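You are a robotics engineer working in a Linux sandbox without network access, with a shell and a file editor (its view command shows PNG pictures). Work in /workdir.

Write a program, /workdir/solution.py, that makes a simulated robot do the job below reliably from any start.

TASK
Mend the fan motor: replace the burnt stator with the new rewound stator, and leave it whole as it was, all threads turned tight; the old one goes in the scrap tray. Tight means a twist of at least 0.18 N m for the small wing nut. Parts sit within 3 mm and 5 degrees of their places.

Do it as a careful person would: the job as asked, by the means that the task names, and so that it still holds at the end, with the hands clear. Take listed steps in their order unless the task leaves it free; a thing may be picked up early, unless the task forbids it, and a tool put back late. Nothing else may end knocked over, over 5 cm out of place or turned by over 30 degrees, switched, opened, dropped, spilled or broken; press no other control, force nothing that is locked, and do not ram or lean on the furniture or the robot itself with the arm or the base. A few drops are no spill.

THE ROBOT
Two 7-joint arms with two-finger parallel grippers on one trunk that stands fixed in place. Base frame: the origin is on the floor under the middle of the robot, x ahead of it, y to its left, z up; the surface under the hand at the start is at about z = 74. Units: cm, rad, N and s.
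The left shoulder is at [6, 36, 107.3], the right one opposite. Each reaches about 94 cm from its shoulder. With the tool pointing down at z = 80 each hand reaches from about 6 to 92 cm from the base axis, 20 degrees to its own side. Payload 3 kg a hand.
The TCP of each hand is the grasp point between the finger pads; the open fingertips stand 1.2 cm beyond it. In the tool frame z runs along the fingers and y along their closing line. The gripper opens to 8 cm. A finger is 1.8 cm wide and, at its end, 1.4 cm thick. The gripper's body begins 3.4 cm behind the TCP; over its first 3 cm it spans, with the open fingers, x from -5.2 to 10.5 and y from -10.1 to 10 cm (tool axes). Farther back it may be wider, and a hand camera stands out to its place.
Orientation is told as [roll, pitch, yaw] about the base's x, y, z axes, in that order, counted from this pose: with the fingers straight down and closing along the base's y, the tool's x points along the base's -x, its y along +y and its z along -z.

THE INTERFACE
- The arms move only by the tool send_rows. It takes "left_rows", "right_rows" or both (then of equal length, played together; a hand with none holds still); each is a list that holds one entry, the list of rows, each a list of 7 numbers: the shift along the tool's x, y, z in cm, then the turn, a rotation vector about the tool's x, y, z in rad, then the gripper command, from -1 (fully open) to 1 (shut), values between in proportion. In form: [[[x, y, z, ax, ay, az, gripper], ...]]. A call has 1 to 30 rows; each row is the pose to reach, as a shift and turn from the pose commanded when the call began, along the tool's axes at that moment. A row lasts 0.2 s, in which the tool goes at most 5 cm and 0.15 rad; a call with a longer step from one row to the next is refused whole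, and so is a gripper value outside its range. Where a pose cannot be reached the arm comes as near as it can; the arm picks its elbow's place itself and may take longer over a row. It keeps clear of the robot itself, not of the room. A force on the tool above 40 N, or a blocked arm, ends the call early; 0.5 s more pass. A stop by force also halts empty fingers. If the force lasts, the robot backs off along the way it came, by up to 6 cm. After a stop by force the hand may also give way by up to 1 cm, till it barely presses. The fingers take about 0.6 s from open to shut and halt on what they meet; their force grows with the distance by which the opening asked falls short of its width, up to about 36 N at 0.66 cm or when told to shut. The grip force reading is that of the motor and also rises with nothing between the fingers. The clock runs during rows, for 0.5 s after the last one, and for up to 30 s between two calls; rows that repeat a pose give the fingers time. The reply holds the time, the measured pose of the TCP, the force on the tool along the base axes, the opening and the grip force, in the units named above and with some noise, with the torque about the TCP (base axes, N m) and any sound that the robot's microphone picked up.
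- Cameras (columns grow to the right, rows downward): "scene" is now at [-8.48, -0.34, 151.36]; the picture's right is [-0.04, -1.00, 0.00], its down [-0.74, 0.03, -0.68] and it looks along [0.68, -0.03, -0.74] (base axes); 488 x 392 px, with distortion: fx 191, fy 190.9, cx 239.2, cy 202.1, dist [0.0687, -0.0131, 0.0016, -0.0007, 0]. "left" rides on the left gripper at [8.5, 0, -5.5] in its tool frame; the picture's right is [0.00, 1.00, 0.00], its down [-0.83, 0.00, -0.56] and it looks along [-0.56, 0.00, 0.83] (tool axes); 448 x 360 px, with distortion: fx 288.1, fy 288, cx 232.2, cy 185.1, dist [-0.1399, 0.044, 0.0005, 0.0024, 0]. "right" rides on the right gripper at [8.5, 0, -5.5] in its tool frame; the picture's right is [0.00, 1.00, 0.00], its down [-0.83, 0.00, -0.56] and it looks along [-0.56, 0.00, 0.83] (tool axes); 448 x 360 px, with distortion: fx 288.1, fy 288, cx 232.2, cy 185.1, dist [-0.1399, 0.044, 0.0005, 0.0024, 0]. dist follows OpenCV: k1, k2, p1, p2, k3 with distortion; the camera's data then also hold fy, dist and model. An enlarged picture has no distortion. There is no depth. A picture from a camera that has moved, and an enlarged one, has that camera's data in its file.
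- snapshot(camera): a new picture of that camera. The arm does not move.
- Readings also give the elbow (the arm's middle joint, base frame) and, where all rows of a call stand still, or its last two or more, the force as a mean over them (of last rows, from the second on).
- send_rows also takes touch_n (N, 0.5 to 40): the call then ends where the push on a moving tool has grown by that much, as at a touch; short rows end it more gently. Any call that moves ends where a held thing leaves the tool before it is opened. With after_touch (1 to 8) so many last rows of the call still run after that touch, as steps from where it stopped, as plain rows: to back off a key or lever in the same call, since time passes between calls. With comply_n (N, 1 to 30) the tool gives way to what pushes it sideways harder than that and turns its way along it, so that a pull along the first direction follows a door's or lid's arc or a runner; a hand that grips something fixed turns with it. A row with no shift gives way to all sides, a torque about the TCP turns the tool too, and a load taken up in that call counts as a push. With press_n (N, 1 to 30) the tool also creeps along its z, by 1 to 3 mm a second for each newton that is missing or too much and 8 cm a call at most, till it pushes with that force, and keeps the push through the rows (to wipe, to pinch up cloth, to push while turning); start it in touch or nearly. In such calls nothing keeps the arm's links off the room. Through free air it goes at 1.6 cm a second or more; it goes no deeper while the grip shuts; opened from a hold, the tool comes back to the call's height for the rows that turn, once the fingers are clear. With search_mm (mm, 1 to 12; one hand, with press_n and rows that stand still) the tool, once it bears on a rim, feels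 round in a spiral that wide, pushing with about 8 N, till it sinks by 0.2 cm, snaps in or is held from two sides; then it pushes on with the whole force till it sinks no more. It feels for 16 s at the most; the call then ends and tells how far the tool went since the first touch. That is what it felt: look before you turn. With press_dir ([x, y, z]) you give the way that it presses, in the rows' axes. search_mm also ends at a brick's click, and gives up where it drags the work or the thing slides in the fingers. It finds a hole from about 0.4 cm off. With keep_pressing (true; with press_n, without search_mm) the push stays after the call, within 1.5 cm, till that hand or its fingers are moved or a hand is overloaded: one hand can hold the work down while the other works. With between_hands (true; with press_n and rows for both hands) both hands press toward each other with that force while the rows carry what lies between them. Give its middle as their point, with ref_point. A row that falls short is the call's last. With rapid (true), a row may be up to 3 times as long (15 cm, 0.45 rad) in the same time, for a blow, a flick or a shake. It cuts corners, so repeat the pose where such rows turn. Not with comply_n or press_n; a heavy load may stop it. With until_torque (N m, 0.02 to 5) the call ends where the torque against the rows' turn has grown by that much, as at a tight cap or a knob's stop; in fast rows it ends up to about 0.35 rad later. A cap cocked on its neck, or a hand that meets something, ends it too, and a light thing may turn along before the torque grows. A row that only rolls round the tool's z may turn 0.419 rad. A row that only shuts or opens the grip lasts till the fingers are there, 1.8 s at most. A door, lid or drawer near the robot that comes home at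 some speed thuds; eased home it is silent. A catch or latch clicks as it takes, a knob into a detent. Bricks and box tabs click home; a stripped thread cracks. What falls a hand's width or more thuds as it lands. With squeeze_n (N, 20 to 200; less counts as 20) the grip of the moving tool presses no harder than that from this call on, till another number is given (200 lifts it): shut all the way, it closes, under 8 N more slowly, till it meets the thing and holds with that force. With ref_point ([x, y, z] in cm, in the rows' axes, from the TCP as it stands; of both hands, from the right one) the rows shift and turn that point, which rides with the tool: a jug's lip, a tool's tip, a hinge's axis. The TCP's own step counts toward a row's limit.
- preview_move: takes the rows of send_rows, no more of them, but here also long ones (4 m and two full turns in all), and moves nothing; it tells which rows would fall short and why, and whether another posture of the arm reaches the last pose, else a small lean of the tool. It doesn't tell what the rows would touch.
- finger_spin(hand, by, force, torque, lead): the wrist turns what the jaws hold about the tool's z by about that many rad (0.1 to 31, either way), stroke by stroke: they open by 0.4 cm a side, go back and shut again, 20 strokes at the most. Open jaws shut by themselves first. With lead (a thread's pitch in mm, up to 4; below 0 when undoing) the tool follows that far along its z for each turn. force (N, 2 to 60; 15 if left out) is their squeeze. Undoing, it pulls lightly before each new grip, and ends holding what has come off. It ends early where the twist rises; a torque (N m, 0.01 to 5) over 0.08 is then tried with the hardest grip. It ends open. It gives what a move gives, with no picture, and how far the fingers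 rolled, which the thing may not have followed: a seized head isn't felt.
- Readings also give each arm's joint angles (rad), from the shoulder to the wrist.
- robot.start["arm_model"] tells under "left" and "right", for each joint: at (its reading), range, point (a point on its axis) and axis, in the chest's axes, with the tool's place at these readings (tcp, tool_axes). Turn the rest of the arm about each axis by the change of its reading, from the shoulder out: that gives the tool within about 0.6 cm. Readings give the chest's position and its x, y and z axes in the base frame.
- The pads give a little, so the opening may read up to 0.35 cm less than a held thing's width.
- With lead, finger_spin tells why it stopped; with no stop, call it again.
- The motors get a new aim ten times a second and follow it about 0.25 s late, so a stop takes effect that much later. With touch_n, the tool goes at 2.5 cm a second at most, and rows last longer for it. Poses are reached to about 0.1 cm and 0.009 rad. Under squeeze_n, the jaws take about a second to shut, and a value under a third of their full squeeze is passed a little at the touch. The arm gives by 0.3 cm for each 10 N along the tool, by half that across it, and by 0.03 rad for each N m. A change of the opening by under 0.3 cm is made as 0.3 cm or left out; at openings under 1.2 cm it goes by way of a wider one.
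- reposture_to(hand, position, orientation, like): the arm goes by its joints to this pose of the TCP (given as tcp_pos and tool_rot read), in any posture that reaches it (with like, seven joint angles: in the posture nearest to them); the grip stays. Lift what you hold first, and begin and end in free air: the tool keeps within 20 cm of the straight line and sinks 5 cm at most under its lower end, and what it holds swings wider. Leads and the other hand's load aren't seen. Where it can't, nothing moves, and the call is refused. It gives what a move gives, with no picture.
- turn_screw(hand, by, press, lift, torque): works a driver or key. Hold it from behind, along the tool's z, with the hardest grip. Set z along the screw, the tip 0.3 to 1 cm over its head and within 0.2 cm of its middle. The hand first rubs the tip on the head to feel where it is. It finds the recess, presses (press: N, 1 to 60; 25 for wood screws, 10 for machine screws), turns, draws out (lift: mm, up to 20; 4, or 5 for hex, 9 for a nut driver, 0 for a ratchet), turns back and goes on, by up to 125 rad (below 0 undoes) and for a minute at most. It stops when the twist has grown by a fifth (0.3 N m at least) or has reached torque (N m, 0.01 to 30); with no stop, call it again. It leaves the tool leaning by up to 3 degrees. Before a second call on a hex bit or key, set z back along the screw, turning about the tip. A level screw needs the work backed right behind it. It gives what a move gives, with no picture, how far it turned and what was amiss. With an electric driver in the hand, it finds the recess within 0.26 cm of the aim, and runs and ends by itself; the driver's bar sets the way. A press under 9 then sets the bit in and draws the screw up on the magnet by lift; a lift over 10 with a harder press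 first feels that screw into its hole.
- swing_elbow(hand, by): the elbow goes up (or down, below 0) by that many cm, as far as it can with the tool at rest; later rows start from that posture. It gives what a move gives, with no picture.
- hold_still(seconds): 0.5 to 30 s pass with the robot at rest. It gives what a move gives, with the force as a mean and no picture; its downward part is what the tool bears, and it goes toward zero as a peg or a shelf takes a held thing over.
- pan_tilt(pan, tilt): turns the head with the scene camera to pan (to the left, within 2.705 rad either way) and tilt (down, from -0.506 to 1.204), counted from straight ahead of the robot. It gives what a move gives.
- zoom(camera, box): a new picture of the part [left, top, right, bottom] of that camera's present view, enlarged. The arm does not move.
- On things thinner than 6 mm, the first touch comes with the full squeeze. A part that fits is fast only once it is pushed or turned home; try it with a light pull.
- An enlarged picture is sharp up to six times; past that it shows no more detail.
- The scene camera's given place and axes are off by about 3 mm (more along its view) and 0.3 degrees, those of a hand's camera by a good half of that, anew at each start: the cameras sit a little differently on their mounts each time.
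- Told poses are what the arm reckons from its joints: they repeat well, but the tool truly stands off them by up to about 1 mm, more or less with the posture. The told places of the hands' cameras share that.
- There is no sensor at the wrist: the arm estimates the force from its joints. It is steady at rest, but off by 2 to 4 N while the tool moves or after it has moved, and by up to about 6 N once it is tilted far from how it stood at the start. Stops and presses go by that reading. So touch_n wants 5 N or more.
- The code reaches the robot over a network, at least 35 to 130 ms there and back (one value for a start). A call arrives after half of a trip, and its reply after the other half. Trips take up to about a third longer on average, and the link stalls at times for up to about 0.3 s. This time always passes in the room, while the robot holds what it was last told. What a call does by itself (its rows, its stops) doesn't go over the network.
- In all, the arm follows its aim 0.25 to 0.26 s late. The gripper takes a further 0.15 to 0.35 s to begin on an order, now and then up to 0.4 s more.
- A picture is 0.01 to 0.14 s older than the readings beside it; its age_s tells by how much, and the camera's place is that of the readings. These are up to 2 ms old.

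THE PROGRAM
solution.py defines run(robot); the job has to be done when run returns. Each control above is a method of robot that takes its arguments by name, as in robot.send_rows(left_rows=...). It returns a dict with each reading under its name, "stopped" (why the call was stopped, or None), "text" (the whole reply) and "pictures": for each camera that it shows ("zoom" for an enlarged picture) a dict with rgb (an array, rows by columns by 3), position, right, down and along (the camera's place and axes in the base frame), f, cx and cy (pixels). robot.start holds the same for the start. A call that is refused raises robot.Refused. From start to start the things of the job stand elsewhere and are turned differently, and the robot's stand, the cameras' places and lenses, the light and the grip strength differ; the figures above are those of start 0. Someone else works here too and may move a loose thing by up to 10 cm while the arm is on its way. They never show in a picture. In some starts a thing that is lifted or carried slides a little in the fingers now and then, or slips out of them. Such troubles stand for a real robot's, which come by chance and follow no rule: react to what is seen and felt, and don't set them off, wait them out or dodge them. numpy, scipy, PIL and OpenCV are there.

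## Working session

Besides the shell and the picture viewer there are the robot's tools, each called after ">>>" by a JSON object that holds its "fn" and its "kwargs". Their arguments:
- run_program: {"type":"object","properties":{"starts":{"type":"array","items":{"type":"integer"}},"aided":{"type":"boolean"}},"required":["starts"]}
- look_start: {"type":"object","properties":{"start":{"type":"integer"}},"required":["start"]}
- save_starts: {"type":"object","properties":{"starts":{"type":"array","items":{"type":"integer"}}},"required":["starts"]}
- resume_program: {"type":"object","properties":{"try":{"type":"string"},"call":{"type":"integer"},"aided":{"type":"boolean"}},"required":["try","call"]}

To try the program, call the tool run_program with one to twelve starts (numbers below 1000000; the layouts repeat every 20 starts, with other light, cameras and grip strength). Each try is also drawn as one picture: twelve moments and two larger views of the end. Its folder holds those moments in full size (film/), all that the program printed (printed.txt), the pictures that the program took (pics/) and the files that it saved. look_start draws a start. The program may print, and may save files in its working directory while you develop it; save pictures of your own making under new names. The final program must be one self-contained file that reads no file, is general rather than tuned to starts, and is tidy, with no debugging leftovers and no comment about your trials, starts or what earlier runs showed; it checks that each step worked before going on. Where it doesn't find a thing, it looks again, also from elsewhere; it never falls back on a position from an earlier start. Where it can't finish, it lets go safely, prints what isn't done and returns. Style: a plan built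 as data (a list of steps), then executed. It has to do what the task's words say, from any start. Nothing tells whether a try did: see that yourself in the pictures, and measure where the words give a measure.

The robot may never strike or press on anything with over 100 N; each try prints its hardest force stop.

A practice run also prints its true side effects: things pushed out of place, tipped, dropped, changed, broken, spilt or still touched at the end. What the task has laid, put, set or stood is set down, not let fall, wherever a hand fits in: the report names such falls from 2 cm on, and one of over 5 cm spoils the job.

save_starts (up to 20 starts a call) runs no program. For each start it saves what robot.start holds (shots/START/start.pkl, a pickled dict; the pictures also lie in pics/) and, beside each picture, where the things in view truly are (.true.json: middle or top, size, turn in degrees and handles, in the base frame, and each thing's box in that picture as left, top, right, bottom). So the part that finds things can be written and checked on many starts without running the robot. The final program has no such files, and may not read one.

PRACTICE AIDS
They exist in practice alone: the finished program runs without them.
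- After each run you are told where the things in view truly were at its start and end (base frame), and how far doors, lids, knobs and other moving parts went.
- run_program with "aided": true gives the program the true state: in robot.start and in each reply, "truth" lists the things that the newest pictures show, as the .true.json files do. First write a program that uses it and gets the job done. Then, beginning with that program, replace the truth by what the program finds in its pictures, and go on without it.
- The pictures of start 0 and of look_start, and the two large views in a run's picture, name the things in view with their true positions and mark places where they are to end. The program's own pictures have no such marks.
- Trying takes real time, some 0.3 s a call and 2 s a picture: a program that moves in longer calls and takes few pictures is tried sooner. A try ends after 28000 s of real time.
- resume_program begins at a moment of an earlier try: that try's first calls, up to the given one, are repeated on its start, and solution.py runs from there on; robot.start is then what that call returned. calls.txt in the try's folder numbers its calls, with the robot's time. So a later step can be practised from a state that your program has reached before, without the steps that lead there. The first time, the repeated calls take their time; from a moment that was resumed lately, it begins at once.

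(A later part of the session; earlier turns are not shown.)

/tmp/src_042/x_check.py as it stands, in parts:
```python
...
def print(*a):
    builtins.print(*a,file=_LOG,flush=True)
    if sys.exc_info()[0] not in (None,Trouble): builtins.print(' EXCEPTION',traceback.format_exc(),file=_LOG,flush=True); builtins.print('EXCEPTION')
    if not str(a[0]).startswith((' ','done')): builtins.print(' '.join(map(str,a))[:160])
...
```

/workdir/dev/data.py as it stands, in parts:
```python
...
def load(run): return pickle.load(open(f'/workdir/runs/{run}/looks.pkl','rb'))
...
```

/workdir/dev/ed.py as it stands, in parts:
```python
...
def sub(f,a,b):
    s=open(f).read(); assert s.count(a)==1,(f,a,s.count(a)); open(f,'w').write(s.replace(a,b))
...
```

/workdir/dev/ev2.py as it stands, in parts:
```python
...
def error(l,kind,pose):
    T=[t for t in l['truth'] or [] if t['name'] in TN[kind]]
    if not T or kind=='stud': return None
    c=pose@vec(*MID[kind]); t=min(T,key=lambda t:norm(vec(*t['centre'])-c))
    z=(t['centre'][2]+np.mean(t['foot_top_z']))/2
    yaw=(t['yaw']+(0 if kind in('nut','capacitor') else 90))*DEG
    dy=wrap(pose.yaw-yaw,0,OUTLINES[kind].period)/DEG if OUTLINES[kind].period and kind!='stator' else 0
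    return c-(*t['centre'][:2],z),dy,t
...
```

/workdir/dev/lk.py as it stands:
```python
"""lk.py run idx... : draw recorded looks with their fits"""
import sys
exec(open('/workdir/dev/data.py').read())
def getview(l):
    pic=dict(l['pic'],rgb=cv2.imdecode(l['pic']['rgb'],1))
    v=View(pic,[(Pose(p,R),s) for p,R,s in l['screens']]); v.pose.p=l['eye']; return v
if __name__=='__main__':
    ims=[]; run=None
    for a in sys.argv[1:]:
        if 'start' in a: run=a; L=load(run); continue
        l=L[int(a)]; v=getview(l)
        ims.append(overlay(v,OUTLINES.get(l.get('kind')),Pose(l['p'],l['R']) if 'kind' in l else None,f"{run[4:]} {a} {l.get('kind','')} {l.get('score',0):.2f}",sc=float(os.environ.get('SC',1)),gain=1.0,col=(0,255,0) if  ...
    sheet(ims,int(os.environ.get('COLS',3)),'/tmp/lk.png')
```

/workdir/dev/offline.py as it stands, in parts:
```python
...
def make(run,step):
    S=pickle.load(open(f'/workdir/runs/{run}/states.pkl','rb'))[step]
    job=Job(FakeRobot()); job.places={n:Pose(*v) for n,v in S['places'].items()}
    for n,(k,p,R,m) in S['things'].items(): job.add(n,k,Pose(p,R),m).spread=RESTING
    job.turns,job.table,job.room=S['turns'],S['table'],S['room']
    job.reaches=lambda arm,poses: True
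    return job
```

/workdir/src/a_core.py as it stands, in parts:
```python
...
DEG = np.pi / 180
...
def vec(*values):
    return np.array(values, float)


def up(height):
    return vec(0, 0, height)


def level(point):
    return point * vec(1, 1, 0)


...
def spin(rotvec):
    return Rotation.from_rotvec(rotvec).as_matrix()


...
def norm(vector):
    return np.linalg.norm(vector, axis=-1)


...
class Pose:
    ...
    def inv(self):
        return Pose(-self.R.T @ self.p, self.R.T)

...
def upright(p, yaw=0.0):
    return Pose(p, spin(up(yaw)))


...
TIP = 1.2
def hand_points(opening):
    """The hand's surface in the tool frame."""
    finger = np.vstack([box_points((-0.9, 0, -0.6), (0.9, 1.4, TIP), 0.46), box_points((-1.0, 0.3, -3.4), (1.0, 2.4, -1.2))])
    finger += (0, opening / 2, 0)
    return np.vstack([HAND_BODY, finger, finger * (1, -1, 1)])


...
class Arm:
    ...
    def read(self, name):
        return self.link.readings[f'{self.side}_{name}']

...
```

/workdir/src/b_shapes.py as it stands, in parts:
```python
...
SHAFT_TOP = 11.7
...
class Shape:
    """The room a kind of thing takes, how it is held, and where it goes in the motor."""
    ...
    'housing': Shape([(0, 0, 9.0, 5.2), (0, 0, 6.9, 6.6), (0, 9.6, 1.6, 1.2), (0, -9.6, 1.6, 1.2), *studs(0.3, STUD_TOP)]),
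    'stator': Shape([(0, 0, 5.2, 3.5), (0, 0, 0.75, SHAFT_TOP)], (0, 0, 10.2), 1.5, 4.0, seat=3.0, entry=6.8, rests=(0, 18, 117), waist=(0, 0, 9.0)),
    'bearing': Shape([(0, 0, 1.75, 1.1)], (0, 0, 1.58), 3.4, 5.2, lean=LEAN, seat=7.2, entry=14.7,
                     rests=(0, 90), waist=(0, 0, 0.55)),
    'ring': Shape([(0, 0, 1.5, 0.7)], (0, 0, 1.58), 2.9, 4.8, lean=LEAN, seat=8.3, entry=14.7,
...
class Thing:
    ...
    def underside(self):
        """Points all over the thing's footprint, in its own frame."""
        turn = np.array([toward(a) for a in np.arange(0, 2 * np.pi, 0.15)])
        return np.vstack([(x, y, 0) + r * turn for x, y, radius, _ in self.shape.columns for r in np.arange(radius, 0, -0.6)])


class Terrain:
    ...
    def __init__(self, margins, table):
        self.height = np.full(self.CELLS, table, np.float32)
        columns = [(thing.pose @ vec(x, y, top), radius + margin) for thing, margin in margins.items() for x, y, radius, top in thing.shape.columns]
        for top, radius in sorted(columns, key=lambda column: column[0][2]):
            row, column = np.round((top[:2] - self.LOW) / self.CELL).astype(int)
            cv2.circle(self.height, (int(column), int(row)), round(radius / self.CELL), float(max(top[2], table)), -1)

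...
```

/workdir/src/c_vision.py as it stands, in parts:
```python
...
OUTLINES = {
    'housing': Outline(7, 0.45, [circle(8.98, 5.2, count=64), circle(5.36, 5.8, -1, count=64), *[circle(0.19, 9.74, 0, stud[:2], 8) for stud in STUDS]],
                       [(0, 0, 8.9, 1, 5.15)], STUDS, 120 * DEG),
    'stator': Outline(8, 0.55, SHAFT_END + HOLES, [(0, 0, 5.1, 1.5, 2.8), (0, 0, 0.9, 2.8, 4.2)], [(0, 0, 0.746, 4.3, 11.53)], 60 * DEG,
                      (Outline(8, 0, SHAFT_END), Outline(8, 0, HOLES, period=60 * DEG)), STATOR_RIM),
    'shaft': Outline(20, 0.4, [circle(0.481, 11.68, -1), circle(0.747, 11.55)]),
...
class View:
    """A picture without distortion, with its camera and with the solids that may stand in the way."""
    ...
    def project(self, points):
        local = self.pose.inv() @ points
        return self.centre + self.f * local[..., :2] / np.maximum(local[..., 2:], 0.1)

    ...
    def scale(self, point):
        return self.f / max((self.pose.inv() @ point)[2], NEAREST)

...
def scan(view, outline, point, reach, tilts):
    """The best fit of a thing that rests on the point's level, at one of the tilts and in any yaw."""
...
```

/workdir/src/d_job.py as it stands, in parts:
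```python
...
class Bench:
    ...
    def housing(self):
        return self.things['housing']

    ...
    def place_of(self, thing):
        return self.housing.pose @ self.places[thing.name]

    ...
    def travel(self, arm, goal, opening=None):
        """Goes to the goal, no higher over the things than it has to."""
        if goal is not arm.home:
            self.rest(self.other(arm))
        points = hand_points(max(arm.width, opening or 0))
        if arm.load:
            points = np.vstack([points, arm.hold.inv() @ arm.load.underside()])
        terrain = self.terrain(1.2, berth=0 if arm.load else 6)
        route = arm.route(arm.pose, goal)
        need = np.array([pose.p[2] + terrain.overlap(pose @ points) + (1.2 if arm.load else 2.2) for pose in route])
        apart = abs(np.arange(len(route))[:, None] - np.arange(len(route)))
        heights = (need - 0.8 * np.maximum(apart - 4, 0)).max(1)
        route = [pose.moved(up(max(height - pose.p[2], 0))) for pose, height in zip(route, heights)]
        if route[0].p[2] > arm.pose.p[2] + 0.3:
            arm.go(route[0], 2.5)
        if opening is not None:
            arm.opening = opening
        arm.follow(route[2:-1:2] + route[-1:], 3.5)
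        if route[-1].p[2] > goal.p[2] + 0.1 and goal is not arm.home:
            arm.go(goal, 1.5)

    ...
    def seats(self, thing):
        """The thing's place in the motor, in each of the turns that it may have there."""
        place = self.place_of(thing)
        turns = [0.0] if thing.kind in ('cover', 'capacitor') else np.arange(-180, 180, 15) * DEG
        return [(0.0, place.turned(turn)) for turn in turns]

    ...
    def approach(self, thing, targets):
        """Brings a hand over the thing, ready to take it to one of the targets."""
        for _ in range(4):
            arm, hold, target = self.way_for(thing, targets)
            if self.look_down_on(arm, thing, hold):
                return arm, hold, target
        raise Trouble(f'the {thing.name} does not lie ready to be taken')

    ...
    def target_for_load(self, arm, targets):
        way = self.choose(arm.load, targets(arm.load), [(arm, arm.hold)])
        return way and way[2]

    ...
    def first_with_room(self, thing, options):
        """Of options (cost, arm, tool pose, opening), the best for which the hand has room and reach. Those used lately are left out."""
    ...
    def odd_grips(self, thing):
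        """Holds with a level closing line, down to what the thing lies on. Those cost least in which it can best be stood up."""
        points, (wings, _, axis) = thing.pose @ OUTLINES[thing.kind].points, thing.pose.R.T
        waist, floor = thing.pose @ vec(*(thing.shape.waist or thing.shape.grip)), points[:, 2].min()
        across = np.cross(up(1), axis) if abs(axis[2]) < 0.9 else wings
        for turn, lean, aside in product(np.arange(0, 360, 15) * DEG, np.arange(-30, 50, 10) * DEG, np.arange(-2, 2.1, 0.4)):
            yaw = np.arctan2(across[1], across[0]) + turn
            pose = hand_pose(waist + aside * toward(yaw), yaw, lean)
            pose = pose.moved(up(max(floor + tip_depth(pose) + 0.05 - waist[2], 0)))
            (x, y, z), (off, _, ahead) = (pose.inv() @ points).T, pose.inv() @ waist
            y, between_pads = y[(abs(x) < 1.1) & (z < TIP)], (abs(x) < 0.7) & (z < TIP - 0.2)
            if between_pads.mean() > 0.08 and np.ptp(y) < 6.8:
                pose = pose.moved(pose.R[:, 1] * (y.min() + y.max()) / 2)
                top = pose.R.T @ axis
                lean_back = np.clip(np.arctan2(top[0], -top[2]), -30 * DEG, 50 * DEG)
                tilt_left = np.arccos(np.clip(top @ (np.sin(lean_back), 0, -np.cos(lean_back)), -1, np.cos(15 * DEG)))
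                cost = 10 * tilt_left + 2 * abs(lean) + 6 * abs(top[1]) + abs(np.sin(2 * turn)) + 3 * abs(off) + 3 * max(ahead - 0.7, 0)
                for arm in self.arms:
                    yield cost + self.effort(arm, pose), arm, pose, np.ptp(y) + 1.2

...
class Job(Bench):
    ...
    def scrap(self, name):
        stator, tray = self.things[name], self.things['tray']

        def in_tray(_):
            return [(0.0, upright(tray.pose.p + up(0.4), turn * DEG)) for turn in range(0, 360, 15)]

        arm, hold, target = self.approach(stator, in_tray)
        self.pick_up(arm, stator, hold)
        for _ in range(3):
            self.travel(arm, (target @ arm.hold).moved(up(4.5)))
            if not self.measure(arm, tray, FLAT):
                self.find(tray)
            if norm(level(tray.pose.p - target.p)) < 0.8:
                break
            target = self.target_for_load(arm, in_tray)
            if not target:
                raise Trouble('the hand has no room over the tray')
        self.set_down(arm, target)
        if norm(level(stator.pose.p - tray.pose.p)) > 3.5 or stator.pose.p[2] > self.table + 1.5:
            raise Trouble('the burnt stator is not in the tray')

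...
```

```bash
cd /workdir && cat src/x_check.py; cat dev/ed.py; cat dev/lg.sh; cat dev/drop_small.py; cat dev/offline.py; cat /tmp/p5.py; ls runs | tail -30
```

```text
# ---- development only: logging, comparing with the truth, recording pictures
import pickle, builtins, time, traceback, sys
LIMIT=2000; STOP=None; INJECT={}; KEEP=True
NAMES={'housing':['motor housing'],'capacitor':['clip-on capacitor'],'cover':['top cover'],'ring':['thrust ring'],'bearing':['upper bearing'],'stator':['burnt stator','rewound stator'],'tray':['scrap tray'],'leaflet':['motor leaflet'],'nut':['small wing nut'],'stud':['motor housing'],'shaft':['burnt stator','rewound stator']}
MID={'housing':(0,0,6.0),'stator':(0,0,5.85),'bearing':(0,0,.55),'ring':(0,0,.35),'cover':(0.93,0,2.5),'capacitor':(1.72,0,2.6),'nut':(0,0,.9),'tray':(0,0,1.5),'leaflet':(9.65,0,13.3),'stud':(0,0,0),'shaft':(0,0,5.85)}
LOOKS=[]; LAST={}; NC=[0]; SEEN={}
_LOG=open('log.txt','w')
np.set_printoptions(precision=2,suppress=True,linewidth=200)
def print(*a):
    builtins.print(*a,file=_LOG,flush=True)
    if sys.exc_info()[0] not in (None,Trouble): builtins.print(' EXCEPTION',traceback.format_exc(),file=_LOG,flush=True); builtins.print('EXCEPTION')
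    if not str(a[0]).startswith((' ','done')): builtins.print(' '.join(map(str,a))[:160])
_call=Link.call
def call(self,name,**k):
    NC[0]+=1; r=_call(self,name,**k); LAST['clock']=r.get('clock',LAST.get('clock'))
    if (LAST['clock'] or 0)>LIMIT: raise SystemError('clock')
    if name=='zoom':
        LAST['zoom']=r
        for t in r.get('truth',[]):
            if 'nut' in t['name']: continue
            o=SEEN.get(t['name']); SEEN[t['name']]=t
    if name=='preview_move' and 'every row' not in r['text']: print('      PREVIEW',r['text'][:150])
    if r.get('sound') or 'thud' in r['text'] or 'crack' in r['text']: print('      SOUND',r.get('clock'),[l for l in r['text'].splitlines() if 'sound' in l.lower()])
    return r
Link.call=call
_look=Camera.look
def look(self,points,others=()):
    v=_look(self,points,others); LAST['view']=v
    pic=dict(LAST['zoom']['pictures']['zoom'])
    pic['rgb']=cv2.imencode('.png',pic['rgb'])[1] if KEEP else None
    LOOKS.append(dict(cam=self.name,pic=pic,eye=v.pose.p,screens=[(p.p,p.R,s) for p,s in v.screens],truth=LAST['zoom'].get('truth'),clock=LAST['clock'],tag='look'))
    return v
Camera.look=look
_locate=locate
def locate(view,outline,guess,spread):
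    r=_locate(view,outline,guess,spread); LAST['fit']=r; return r
_scan=scan
def scan(*a):
    r=_scan(*a); LAST['fit']=r; return r
def versus(kind,pose):
    T=[t for t in LAST['zoom'].get('truth') or [] if t['name'] in NAMES[kind]]
    if not T or kind=='stud': return ''
    c=pose@vec(*MID[kind]); t=min(T,key=lambda t:norm(vec(*t['centre'])-c)); 
    if 'foot_top_z' in t: t=dict(t,centre=[*t['centre'][:2],(t['centre'][2]+np.mean(t['foot_top_z']))/2])
    yaw=(t['yaw']+(0 if kind in('nut','capacitor') else 90))*DEG
    dy=wrap(pose.yaw-yaw,0,OUTLINES[kind].period)/DEG if OUTLINES[kind].period and kind!='stator' else 0
    e=c-t['centre']
    return f" ERR {e} yaw {dy:.1f} truetilt {t['tilt']}"+(' BAD' if norm(e)>0.45 else '')
def logged(f,tag):
    def g(self,kind,*a):
        t0=time.process_time(); res=f(self,kind,*a); score,raw=res[0],LAST['fit'][1]; pose=res[1] if score>OUTLINES[kind].least else None; guess=a[0].p if tag=='measure' else a[0]
        LOOKS[-1].update(tag=tag,kind=kind,score=score,p=raw.p,R=raw.R,ok=bool(pose),args=[(x.p,x.R) if isinstance(x,Pose) else vars(x) if isinstance(x,Spread) else x for x in a[:-1] if np.size(x)<100])
        q=pose or raw
        print(f"   #{len(LOOKS)-1} {LAST['clock']} {self.name[0]} {tag} {kind} {'ok' if pose else 'NONE'} {score:.2f} p={q.p} yaw {q.yaw/DEG:.0f} tilt {raw.tilt/DEG:.1f} d={q.p-guess} {time.process_time()-t0:.1f}s"+(f" w={self.arm.width}" if self.arm else '')+versus(kind,q))
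        return res
    return g
Camera.fit=logged(Camera.fit,'measure'); Camera.spot=logged(Camera.spot,'spot')
_calibrate=Camera.calibrate
def calibrate(self):
    o=self.offset; _calibrate(self); print('   calibrate',self.name,f"{LAST['fit'][0]:.2f}",self.offset-o)
Camera.calibrate=calibrate
_send=Arm.send
def send(self,poses,**o):
    try: return _send(self,poses,**o)
    finally:
        r=self.link.readings
        if r['stopped'] or 'press_n' in o: print(f"      {r['clock']} {self.side[0]} {list(o.items())[:1]} p={self.pose.p} yaw={self.pose.yaw/DEG:.1f} F={self.force} w={self.width}",(r['stopped'] or '')[:90])
Arm.send=send
import os,re,zlib
RNG=np.random.default_rng(zlib.crc32(os.getcwd().encode()+str(time.time()).encode())); FUSE={}; TILT=0; SPAN=7.0
_take=Arm.take; _pick=Bench.pick_up
def pick_up(self,arm,thing,hold):
    FUSE.clear()
    if RNG.random()<INJECT.get(thing.kind,0) and not LAST.get('dropped'): FUSE[thing.name]=RNG.uniform(0.6,SPAN)
    return _pick(self,arm,thing,hold)
Bench.pick_up=pick_up
def truth_near(job,t):
    r=job.link.call('zoom',camera='scene',box=[0,0,488,392]); T=[x for x in r.get('truth') or [] if x['name'] in NAMES[t.kind]]
    return [(np.round(vec(*x['centre'])-job.housing.pose.p,1).tolist(),x['tilt']) for x in T]
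_send2=Arm.send
def send(self,poses,**o):
    t=self.load
    if t and t.name in FUSE and not o:
        k=int(FUSE[t.name]/0.2); FUSE[t.name]-=0.2*len(poses)
        if k<len(poses):
            FUSE.clear(); LAST['dropped']=True
            if TILT:
                axis=toward(RNG.uniform(0,7)); _send2(self,poses); at=self.pose
                self.go(Pose(at.p+up(4),spin(TILT*DEG*axis)@at.R),slack=9); rows=self.rows([self.pose]*4); k=0
            else: rows=self.rows(poses[:k+3]+[poses[:k+3][-1]]*3)
            for r in rows[f'{self.side}_rows'][0][k:]: r[6]=1-min(self.load_width+1.0,8)/4
            self.link.call('send_rows',**rows); print(' INJECTED',t.name,'row',k,'of',len(poses),self.pose.p-LAST['job'].housing.pose.p)
            if TILT: self.load=None; self.go(at.moved(up(5)),slack=9); self.load=t
            return _send2(self,[self.pose]*5)
    return _send2(self,poses,**o)
Arm.send=send
_note=Bench.note_find
def note_find(self,thing,pose):
    _note(self,thing,pose)
    if thing.name in self.places: print(f"  FOUND {thing.name} rel={pose.p-self.housing.pose.p} r={norm(level(pose.p-self.housing.pose.p)):.1f} tilt {pose.tilt/DEG:.0f} mounted {thing.mounted}")
Bench.note_find=note_find
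_shut=Bench.shut_on
def shut_on(self,arm,thing,pose,any_width=False):
    try: return _shut(self,arm,thing,pose,any_width)
    finally:
        if any_width: print(f"  ODD {thing.name} tilt {thing.pose.tilt/DEG:.0f} lean {np.arcsin(pose.R[2,0])/DEG:.0f} askew {np.arccos(np.clip(-pose.R[:,2]@thing.pose.R[:,2],-1,1))/DEG:.0f} line {abs(thing.pose.R.T@pose.R[:,1])} w={arm.width}")
Bench.shut_on=shut_on
_rest=Bench.rest
def rest(self,arm):
    p=arm.pose.p; _rest(self,arm)
    if norm(p-arm.pose.p)>1: print('      HOME',arm.side,vec(*arm.read('joint angles')))
Bench.rest=rest
_wrench=Job.wrench; TW=[]
def twist(self):
    TW.append(f"{self.pose.yaw/DEG:.0f}:{self.read('ft_torque')[2]:.2f}"+(f"w{self.width}" if 0.6<self.width<4 else ''))
    return self.read('ft_torque')[2]
Arm.twist=property(twist)
def wrench(self,*a):
    try: return _wrench(self,*a)
    finally: print('   WRENCH',a[0],round(self.turns[a[0]],2),' '.join(TW)); TW.clear()
Job.wrench=wrench
_choose=Job.choose
def choose(self,thing,targets,ways):
    t0=time.process_time(); way=_choose(self,thing,targets,ways)
    if not way: print('   choose',thing.name,'NO WAY'); return None
    a,h,t=way
    print(f"   choose {thing.name} {a.side} yaw {(thing.pose@h).yaw/DEG:.0f} -> {t.p-level(self.housing.pose.p)} yaw {(t@h).yaw/DEG:.0f} {time.process_time()-t0:.1f}s")
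    return a,h,t
Job.choose=choose
_room=Job.first_with_room
def first_with_room(self,thing,options):
    t0=time.process_time(); a,p,o=_room(self,thing,options); print(f"   upright {thing.name} {a.side} p={p.p} yaw {p.yaw/DEG:.0f} lean {np.arcsin(p.R[2,0])/DEG:.0f} open {o:.1f} {time.process_time()-t0:.1f}s"); return a,p,o
Job.first_with_room=first_with_room
_slide=Job.slide
def slide(self,arm,bearing,*a,**k):
    r=_slide(self,arm,bearing,*a,**k); print(f"  SLIDE Fp={arm.force} zp={arm.pose.p[2]:.2f} hold={arm.hold.p[2]:.2f} w={arm.width}"); return r
Job.slide=slide
def state(job):
    return dict(things={n:(t.kind,t.pose.p,t.pose.R,t.mounted) for n,t in job.things.items()},places={n:(p.p,p.R) for n,p in job.places.items()},turns=dict(job.turns),table=job.table,
                room=job.room,offsets=[job.eyes[a].offset for a in job.arms],opening=[a.opening for a in job.arms],calls=NC[0])
STATE=None; STEPS=None; CYCLE=()
def run(robot):
    STATES={}; begin=0
    if STATE: robot.start.update(robot.hold_still(seconds=0.5)); robot.start['pictures']={h:robot.snapshot(camera=h)['pictures'][h] for h in('left','right','scene')}
    job=Job(robot); LAST['job']=job
    if STATE:
        begin=STATE['step']; job.places={n:Pose(*v) for n,v in STATE['places'].items()}
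        for n,(k,p,R,m) in STATE['things'].items(): job.add(n,k,Pose(p,R),m).spread=RESTING
        job.turns,job.table,job.room=STATE['turns'],STATE['table'],STATE['room']
        for a,o,off in zip(job.arms,STATE['opening'],STATE['offsets']): a.opening=o; job.eyes[a].offset=off
    try:
        for number,step in list(enumerate(STEPS or PLAN))[0 if STEPS else begin:STOP]:
            STATES[number]=dict(state(job),step=number); LAST['dropped']=False
            if step[0] in CYCLE: LAST['dropped']=False
            if not attempt(job,step): [attempt(job,s,1) for s in STAND_DOWN]; print('Not done: '+title(step)); break
            print(f"done: {number} {title(step)} t={job.link.readings['clock']} calls={NC[0]}")
            if step[0] is Job.survey_bench: print('   table',job.table,{n:(*np.round(t.pose.p[:2]).astype(int).tolist(),round(t.pose.yaw/DEG)) for n,t in job.things.items() if not t.mounted})
        else: STATES[number+1]=dict(state(job),step=number+1)
    except Exception: print('ABORT',traceback.format_exc()[-150:]); print(' ',traceback.format_exc())
    finally: pickle.dump(LOOKS,open('looks.pkl','wb')); pickle.dump(STATES,open('states.pkl','wb'))
A='/workdir/src/a_core.py'; V='/workdir/src/c_vision.py'; J='/workdir/src/d_job.py'; B='/workdir/src/b_shapes.py'; X='/workdir/src/x_check.py'
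def sub(f,a,b):
    s=open(f).read(); assert s.count(a)==1,(f,a,s.count(a)); open(f,'w').write(s.replace(a,b))
def block(f,a,b,new):
    """replace from the start of a up to the start of b"""
    s=open(f).read(); assert s.count(a)==1,(f,a,s.count(a)); i=s.index(a); j=s.index(b,i+1); open(f,'w').write(s[:i]+new+s[j:])
#!/bin/sh
# lg.sh run from-pattern lines [width]
grep -v PREVIEW /workdir/runs/$1/log.txt | sed -e 's/  */ /g' -e 's/\[ /[/g' -e 's/ \]/]/g' -e 's/stopped in row/row/' -e 's/ hand): the force on the tool/)/' -e 's/changed by as much.*/touch/' -e 's/passed its limit at \([0-9]* N\).*/LIMIT \1/' -e "s/\[('\([a-z_]*\)', \([0-9.]*\))\]/\1=\2/" -e 's/ measure / /' -e 's/ [0-9.]*s w=/ w=/' -e 's/truetilt/tt/' | awk -v p="$2" '$0~p{q=1} q' | head -$3 | cut -c1-${4:-170}
def drop(job,name,lo=5,hi=12.5,height=11.5):
    thing=job.things[name]
    if LAST['dropped']:
        arm,hold,_=job.approach(thing,job.seats); job.pick_up(arm,thing,hold); return job.lay_aside(arm)
    arm,hold,_=job.approach(thing,job.seats); job.pick_up(arm,thing,hold)
    for _ in range(30):
        az,r,way=RNG.uniform(0,6.283),RNG.uniform(lo,hi),RNG.choice([-1,1])
        pose=Pose(job.housing.pose.p+(r-way*2)*toward(az)+up(height),thing.pose.R)@arm.hold
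        pts=np.vstack([hand_points(8),arm.hold.inv()@thing.underside()]); T=job.terrain(1.0)
        lift=max(0,*(T.overlap(pose.moved(way*k*toward(az))@pts)+0.8 for k in (0,2,4,6)))
        pose=pose.moved(up(lift))
        if lift<6 and job.effort(arm,pose)<np.inf and job.reaches(arm,[pose,pose.moved(way*6*toward(az))]): break
    job.travel(arm,pose); LAST['dropped']=True
    rows=arm.rows([pose.moved(way*k*toward(az)) for k in (1.5,3,4.5,6,6,6)])
    for row in rows[f'{arm.side}_rows'][0]: row[6]=1-min(arm.load_width+1.2,8)/4
    job.link.call('send_rows',**rows); print(f' INJECTED {name} az {az/DEG:.0f} r {r:.1f} way {way} z {height+lift:.1f}')
    arm.send([arm.pose]*5)
    raise Trouble('not dropped')
"""offline Job from a saved state: job=make(run,step)"""
import pickle,sys,os
exec(compile(''.join(open(f'/workdir/src/{n}.py').read() for n in ('a_core','b_shapes','c_vision','d_job')),'src','exec'))
np.set_printoptions(precision=2,suppress=True,linewidth=200)
class FakeRobot:
    start=pickle.load(open('/workdir/shots/0/start.pkl','rb'))
    class Refused(Exception): pass
def make(run,step):
    S=pickle.load(open(f'/workdir/runs/{run}/states.pkl','rb'))[step]
    job=Job(FakeRobot()); job.places={n:Pose(*v) for n,v in S['places'].items()}
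    for n,(k,p,R,m) in S['things'].items(): job.add(n,k,Pose(p,R),m).spread=RESTING
    job.turns,job.table,job.room=S['turns'],S['table'],S['room']
    job.reaches=lambda arm,poses: True
    return job
exec(open('/workdir/dev/ev2.py').read().split("\nif __name__")[0])
import random
random.seed(1); O=OUTLINES['stator']; good=[]; bad=[]
for run in sys.argv[1:]:
    L=load(run); K=[k for k,l in enumerate(L) if l['tag']=='spot' and l['kind']=='stator' and l['truth']]
    near=[k for k in K if any(t['name']=='burnt stator' and t['tilt']>75 and norm(level(vec(*t['centre'])-L[k]['args'][0]))<7 for t in L[k]['truth'])]
    for k in sorted(set(random.sample(K,min(len(K),22))+random.sample(near,min(len(near),12)))):
        l=L[k]; s,p=scan(getview(l),O,*l['args'][:2],(117,)); e=error(l,'stator',p)
        ok=e is not None and norm(e[0])<1.5 and abs(e[2]['tilt']-p.tilt/DEG)<15
        (good if ok else bad).append((round(s,2),run[4:],k,l['cam'][0],round(p.tilt/DEG),round(float(norm(e[0])),1) if ok else 0))
print('good',sorted(g[0] for g in good)); print('errs',sorted(g[5] for g in good)); print('bad',len(bad),sorted(bad,reverse=True)[:10])
041_start67
042_start88
042_start89
042_start90
042_start91
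042_start92
042_start93
042_start94
042_start95
042_start96
042_start97
042_start98
042_start99
043_start88
044_start90
045_start90
046_start90
047_start90
048_start79
048_start83
048_start85
048_start88
048_start90
048_start96
049_start79
049_start83
049_start85
049_start92
049_start96
049_start97
```

```bash
cd /workdir && cp -r src /tmp/src_050 && python - <<'EOF'
exec(open('dev/ed.py').read())
# tilted things reach higher
sub(B,"""        columns = [(thing.pose @ vec(x, y, top), radius + margin) for thing, margin in margins.items() for x, y, radius, top in thing.shape.columns]
""","""        columns = [(thing.pose @ vec(x, y, top) + up(radius * np.sin(thing.pose.tilt) * (thing.pose.tilt > 40 * DEG)), radius + margin)
                   for thing, margin in margins.items() for x, y, radius, top in thing.shape.columns]
""")
sub(B,"""    'stator': Shape([(0, 0, 5.2, 3.5), (0, 0, 0.75, SHAFT_TOP)], (0, 0, 10.2), 1.5, 4.0, seat=3.0, entry=6.8, rests=(0, 18, 117), waist=(0, 0, 9.0)),
""","""    'stator': Shape([(0, 0, 5.2, 3.5), (0, 0, 0.75, SHAFT_TOP)], (0, 0, 10.2), 1.5, 4.0, seat=3.0, entry=6.8,
                    rests=(0, 18, 117), waist=(0, 0, 9.0)),
""")
sub(J,"""        points = hand_points(max(arm.width, opening or 0))
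        if arm.load:
            points = np.vstack([points, arm.hold.inv() @ arm.load.underside()])
""","""        points, headroom = hand_points(max(arm.width, opening or 0)), 2.2
        if arm.load:
            points = np.vstack([points, arm.hold.inv() @ arm.load.underside()])
            headroom = 1.2 + arm.load.shape.radius * np.sin(arm.load.pose.tilt)    # a tilted load may swing down
""")
sub(J,"(1.2 if arm.load else 2.2) for pose in route])","headroom for pose in route])")
sub(J,"""            y, between_pads = y[(abs(x) < 1.1) & (z < TIP)], (abs(x) < 0.7) & (z < TIP - 0.2)
            if between_pads.mean() > 0.08 and np.ptp(y) < 6.8:
""","""            y, between_pads = y[(abs(x) < 1.1) & (z < TIP)], (abs(x) < 0.7) & (z < TIP - 0.2)
            in_palm = (z < np.where(abs(x) < 3, -3, -4)) & (x > -5.8)
            if between_pads.sum() > min(0.08 * len(points), 15) and np.ptp(y) < 6.8 and not in_palm.any():
""")
sub(J,'''        """The thing's place in the motor, in each of the turns that it may have there."""
        place = self.place_of(thing)
''','''        """The place where the thing is to end, in each of the turns that it may have there."""
        place = upright(self.things['tray'].pose.p + up(0.4)) if thing.name == 'burnt stator' else self.place_of(thing)
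''')
sub(J,"""        stator, tray = self.things[name], self.things['tray']

        def in_tray(_):
            return [(0.0, upright(tray.pose.p + up(0.4), turn * DEG)) for turn in range(0, 360, 15)]

        arm, hold, target = self.approach(stator, in_tray)
""","""        stator, tray = self.things[name], self.things['tray']
        arm, hold, target = self.approach(stator, self.seats)
""")
sub(J,"self.target_for_load(arm, in_tray)","self.target_for_load(arm, self.seats)")
EOF
cat > /tmp/t6.py <<'EOF'
exec(open('/workdir/dev/offline.py').read())
import time
print({k:len(o.points) for k,o in OUTLINES.items()})
job=make('044_start90',9) if False else None
import glob
for f in sorted(glob.glob('/workdir/runs/04[139]*/states.pkl')):
    S=pickle.load(open(f,'rb'))
    if len(S)>20: run=f.split('/')[-2]; break
print(run)
job=make(run,16); t=job.things['rewound stator']; C=job.housing.pose.p; print(C,{n:(x.pose.p-C).round(0) for n,x in job.things.items() if not x.mounted})
for yaw in range(0,360,45):
    R=spin(up(yaw*DEG))@spin((117*DEG,0,0)); p=level(C)+vec(-2,-18,job.table-(OUTLINES['stator'].points@R[2]).min())
    t.pose=Pose(p,R); t0=time.time(); o=list(job.odd_grips(t))
    try:
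        a,pose,op=job.first_with_room(t,o); h=t.pose.inv()@pose
        print(yaw,len(o),a.side,'yaw',round(pose.yaw/DEG),'lean',round(np.arcsin(pose.R[2,0])/DEG),'hold',h.p,'axis in tool',pose.R.T@R[:,2],round(op,1),round(time.time()-t0,1))
    except Trouble as e: print(yaw,len(o),e)
EOF
python /tmp/t6.py
```

```text
{'housing': 537, 'stator': 389, 'shaft': 97, 'bearing': 201, 'ring': 145, 'cover': 518, 'capacitor': 441, 'nut': 949, 'stud': 97, 'tray': 129, 'leaflet': 179, 'fingers': 91}
041_start60
[48.36 -5.   73.99] {'leaflet': array([18., -6.,  0.]), 'cover': array([ 1., 42.,  0.]), 'burnt stator': array([  5., -32.,   0.]), 'bearing': array([-10., -36.,  -0.]), 'thrust ring': array([ 6., 20., -0.]), 'capacitor': array([-8., 20., -0.]), 'first nut': array([  9., -17.,  -0.]), 'second nut': array([-8., 31., -0.]), 'third nut': array([ -8., -20.,  -0.]), 'tray': array([  5., -32.,   0.]), 'rewound stator': array([18., 29.,  2.]), 'block': array([18., 29.,  0.]), 'lump 0': array([ 31., -52.,   0.]), 'lump 1': array([ 36., -51.,   0.]), 'lump 2': array([ 28., -56.,   0.]), 'lump 3': array([28., 63.,  0.]), 'lump 4': array([31., 62.,  0.])}
0 120 no hand has room to set the rewound stator right
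45 120 no hand has room to set the rewound stator right
90 120 left yaw -165 lean -30 hold [-0.07  0.01  9.02] axis in tool [ 0.97  0.23 -0.04] 3.1 0.1
135 120 no hand has room to set the rewound stator right
180 120 no hand has room to set the rewound stator right
225 120 left yaw 180 lean 40 hold [ 0.44  0.57 10.12] axis in tool [-0.77 -0.63 -0.06] 4.4 0.1
270 120 left yaw 0 lean -30 hold [0.   0.18 9.36] axis in tool [ 1.    0.   -0.05] 2.7 0.1
315 120 right yaw 45 lean -30 hold [0. 0. 9.] axis in tool [ 1.    0.   -0.05] 2.7 0.1
```

```bash
cd /workdir && cat dev/ev2.py | head -60; ls runs | awk -F_ '{print $1}' | uniq -c | tail -22; grep -l "INJECTED burnt" runs/*/log.txt
```

```text
"""re-run recorded measures with the present vision code: ev2.py 'run glob' kinds [mode]"""
import sys,glob,time,collections
exec(open('/workdir/dev/lk.py').read().split("if __name__")[0])
np.set_printoptions(precision=2,suppress=True)
TN={'housing':['motor housing'],'capacitor':['clip-on capacitor'],'cover':['top cover'],'ring':['thrust ring'],'bearing':['upper bearing'],'stator':['burnt stator','rewound stator'],'tray':['scrap tray'],'leaflet':['motor leaflet'],'nut':['small wing nut'],'stud':['motor housing']}
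MID={'housing':(0,0,6.0),'stator':(0,0,5.85),'bearing':(0,0,.55),'ring':(0,0,.35),'cover':(0.93,0,2.5),'capacitor':(1.72,0,2.6),'nut':(0,0,.9),'tray':(0,0,1.5),'leaflet':(9.65,0,13.3),'stud':(0,0,0)}
def error(l,kind,pose):
    T=[t for t in l['truth'] or [] if t['name'] in TN[kind]]
    if not T or kind=='stud': return None
    c=pose@vec(*MID[kind]); t=min(T,key=lambda t:norm(vec(*t['centre'])-c))
    z=(t['centre'][2]+np.mean(t['foot_top_z']))/2
    yaw=(t['yaw']+(0 if kind in('nut','capacitor') else 90))*DEG
    dy=wrap(pose.yaw-yaw,0,OUTLINES[kind].period)/DEG if OUTLINES[kind].period and kind!='stator' else 0
    return c-(*t['centre'][:2],z),dy,t
def spread_of(d):
    return Spread(d['aside'],d['height'],d['tilt']/DEG,d['yaw']/DEG)
if __name__=='__main__':
    R=collections.defaultdict(list); kinds=sys.argv[2].split(',')
    for run in sorted(glob.glob('/workdir/runs/'+sys.argv[1])):
        run=os.path.basename(run)
        for k,l in enumerate(load(run)):
            if l['tag']!='measure' or (l['kind'] not in kinds and kinds!=['all']): continue
            kind=l['kind']; g=Pose(*l['args'][0]); sp=spread_of(l['args'][1]); v=getview(l)
            if kind=='stator': sp.yaw=30*DEG
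            if len(sys.argv)>3: exec(sys.argv[3])
            t0=time.process_time(); s,p=locate(v,OUTLINES[kind],g,sp); p=levelled(kind,p); dt=time.process_time()-t0
            e=error(l,kind,p)
            if e is None: R[kind].append((s,0,0,0,dt)); continue
            R[kind].append((s,norm(e[0][:2]),abs(e[0][2]),abs(e[1]),dt))
            if norm(e[0])>0.3 or abs(e[1])>3 or s<OUTLINES[kind].least+0.03: print(run,k,kind,f"{s:.2f} (was {l['score']:.2f})",e[0],f"yaw {e[1]:.1f} tt {e[2]['tilt']} aside {sp.aside} h {sp.height} {dt:.1f}s")
    for kind,r in R.items():
        r=np.array(r); print(kind,len(r),'score min/5%/med',np.percentile(r[:,0],[0,5,50]),'xy,z,yaw 50%',np.median(r[:,1:4],0),'95%',np.percentile(r[:,1:4],95,axis=0),f'time {r[:,4].mean():.2f} max {r[:,4].max():.1f}')
     12 028
      6 029
      6 030
      1 031
      1 032
      1 033
      1 034
     12 035
     12 036
      1 037
     12 038
      8 039
     12 040
      8 041
     12 042
      1 043
      1 044
      1 045
      1 046
      1 047
      6 048
      6 049
runs/041_start60/log.txt
runs/041_start61/log.txt
runs/041_start62/log.txt
runs/041_start63/log.txt
runs/041_start64/log.txt
runs/041_start65/log.txt
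runs/041_start66/log.txt
runs/041_start67/log.txt
```

```bash
cd /workdir && grep -c "INJECTED burnt" runs/041*/log.txt; cat > /tmp/p6.py <<'EOF'
exec(open('/workdir/dev/ev2.py').read().split("\nif __name__")[0])
O=OUTLINES['stator']; out={}
for run in sorted(glob.glob('/workdir/runs/041*')):
    run=os.path.basename(run); L=load(run)
    S=pickle.load(open(f'/workdir/runs/{run}/states.pkl','rb')); C=S[max(S)]['things']['housing'][1]
    seen={}
    for k,l in enumerate(L):
        for t in l['truth'] or []:
            if t['name']=='burnt stator' and t['tilt']>40:
                key=tuple(np.round(t['centre'][:2]).astype(int).tolist())
                if key not in seen: seen[key]=[]; print(run,k,np.round(vec(*t['centre'])-C,1),t['tilt'],t['yaw'])
                if l['tag']=='spot' and l['kind']=='stator' and norm(level(vec(*t['centre'])-l['args'][0]))<7 and len(seen[key])<10:
                    s,p=scan(getview(l),O,*l['args'][:2],(117,)); e=error(l,'stator',p)
                    seen[key].append((s,p,norm(e[0])))
    for key,v in seen.items():
        if v:
            s,p,e=max(v,key=first); print('   ',key,round(s,2),round(e,1),round(p.tilt/DEG)); out[run,key]=(p.p,p.R,e)
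pickle.dump(out,open('/tmp/fallen.pkl','wb'))
EOF
python /tmp/p6.py
```

```text
runs/041_start60/log.txt:6
runs/041_start61/log.txt:3
runs/041_start62/log.txt:3
runs/041_start63/log.txt:1
runs/041_start64/log.txt:3
runs/041_start65/log.txt:3
runs/041_start66/log.txt:3
runs/041_start67/log.txt:3
041_start60 162 [  4.6 -26.2   3.5] 115 12.0
    (53, -31) 0.56 0.9 115
041_start61 128 [  2.  -14.2   7.1] 43 -22.0
041_start61 144 [  6.5 -23.2   3.4] 117 -62.0
    (50, -4) 0.5 6.3 125
    (55, -13) 0.57 0.3 117
041_start62 141 [  4.3 -22.3   3.3] 117 14.0
    (58, -18) 0.63 0.7 116
041_start63 118 [  5.4 -26.1   3.3] 117 -4.0
    (64, -31) 0.61 0.4 115
041_start64 123 [  2.1 -14.    6.9] 45 26.0
041_start64 138 [  2.5 -14.1   6.9] 43 -168.0
    (65, -9) 0.48 4.1 126
    (66, -9) 0.51 5.4 129
041_start65 157 [ 10.  -26.8   3.3] 117 59.0
    (68, -32) 0.61 1.1 115
041_start66 148 [  5.1 -20.6   3.3] 117 2.0
    (58, -21) 0.64 0.2 117
041_start67 163 [  4.6 -18.    3.3] 117 24.0
    (68, -13) 0.6 0.3 117
```

```bash
cd /workdir && cat > /tmp/t7.py <<'EOF'
exec(open('/workdir/dev/offline.py').read())
import time
F=pickle.load(open('/tmp/fallen.pkl','rb')); ims=[]
for (run,key),(p,R,e) in F.items():
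    if e>1.5: continue
    S=pickle.load(open(f'/workdir/runs/{run}/states.pkl','rb')); job=make(run,max(S)); t=job.things['burnt stator']; t.mounted=False; t.pose=Pose(p,R); C=job.housing.pose.p
    L=pickle.load(open(f'/workdir/runs/{run}/looks.pkl','rb'))
    tr=[x for l in L for x in l['truth'] or [] if x['name']=='scrap tray'][-1]
    print(run,'disc',(t.pose@up(2.2)-C).round(1),'end',(t.pose@up(11.7)-C).round(1),'tray',(job.things['tray'].pose.p-C).round(1),'true',(vec(*tr['centre'])-C).round(1),tr['yaw'])
    job.things['tray'].pose=upright((*tr['centre'][:2],job.table),(tr['yaw']+90)*DEG)
    o=list(job.odd_grips(t))
    try:
        a,pose,op=job.first_with_room(t,o); h=t.pose.inv()@pose
        print('   ',len(o),a.side,'yaw',round(pose.yaw/DEG),'lean',round(np.arcsin(pose.R[2,0])/DEG),'hold',h.p,'axis in tool',pose.R.T@R[:,2],round(op,1))
    except Trouble as e: print('   ',len(o),e)
    l=[l for l in L if l['cam']=='scene' and l['tag']=='look'][-1]; im=cv2.imdecode(l['pic']['rgb'],1)[:,:,::-1]; h,w=im.shape[:2]
    v=View(dict(l['pic'],rgb=im)); c=v.project(C+vec(3,-18,3)).astype(int); r=int(v.scale(C)*30)
    ims.append(cv2.resize(im[max(c[1]-r,0):c[1]+r,max(c[0]-r,0):c[0]+r],(330,330),interpolation=cv2.INTER_CUBIC))
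ims+=[0*ims[0]]*(8-len(ims)); cv2.imwrite('/tmp/lk.png',np.vstack([np.hstack(ims[:4]),np.hstack(ims[4:8])]))
EOF
python /tmp/t7.py
```

```text
041_start60 disc [  4.5 -22.2   4.9] end [  6.1 -30.6   0.8] tray [  5.1 -31.8   0. ] true [  5.1 -32.8   1.5] -88.0
    152 no hand has room to set the burnt stator right
041_start61 disc [  9.1 -21.5   4.8] end [  1.8 -25.8   0.5] tray [  5.2 -32.    0. ] true [  4.6 -35.2   1.6] -84.0
    126 no hand has room to set the burnt stator right
041_start62 disc [  2.2 -20.6   5.1] end [  8.3 -26.5   0.9] tray [  5.1 -31.7   0. ] true [  5.5 -35.    1.5] -95.0
    128 no hand has room to set the burnt stator right
041_start63 disc [  8.7 -25.5   4.5] end [  0.1 -26.3   0.5] tray [  5.4 -32.3  -0. ] true [  5.5 -39.8   1.5] -81.0
    154 right yaw 5 lean -30 hold [ 0. -0.  9.] axis in tool [ 1.   -0.   -0.09] 2.7
041_start65 disc [ 12.7 -27.7   5.2] end [  4.1 -27.7   1.2] tray [  5.5 -35.9   0. ] true [  5.  -36.7   1.5] -85.0
    158 no hand has room to set the burnt stator right
041_start66 disc [  5.1 -17.2   4.8] end [  5.  -25.6   0.5] tray [  5.3 -32.5  -0. ] true [  5.6 -37.    1.5] -86.0
    116 right yaw 89 lean -20 hold [0.01 0.18 9.36] axis in tool [0.99 0.   0.12] 2.7
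041_start67 disc [  4.9 -14.6   4.9] end [  4.6 -23.    0.5] tray [  5.2 -31.6  -0. ] true [  5.2 -32.1   1.5] -90.0
    122 right yaw 88 lean -30 hold [0. 0. 9.] axis in tool [ 1.   -0.   -0.05] 2.7
```

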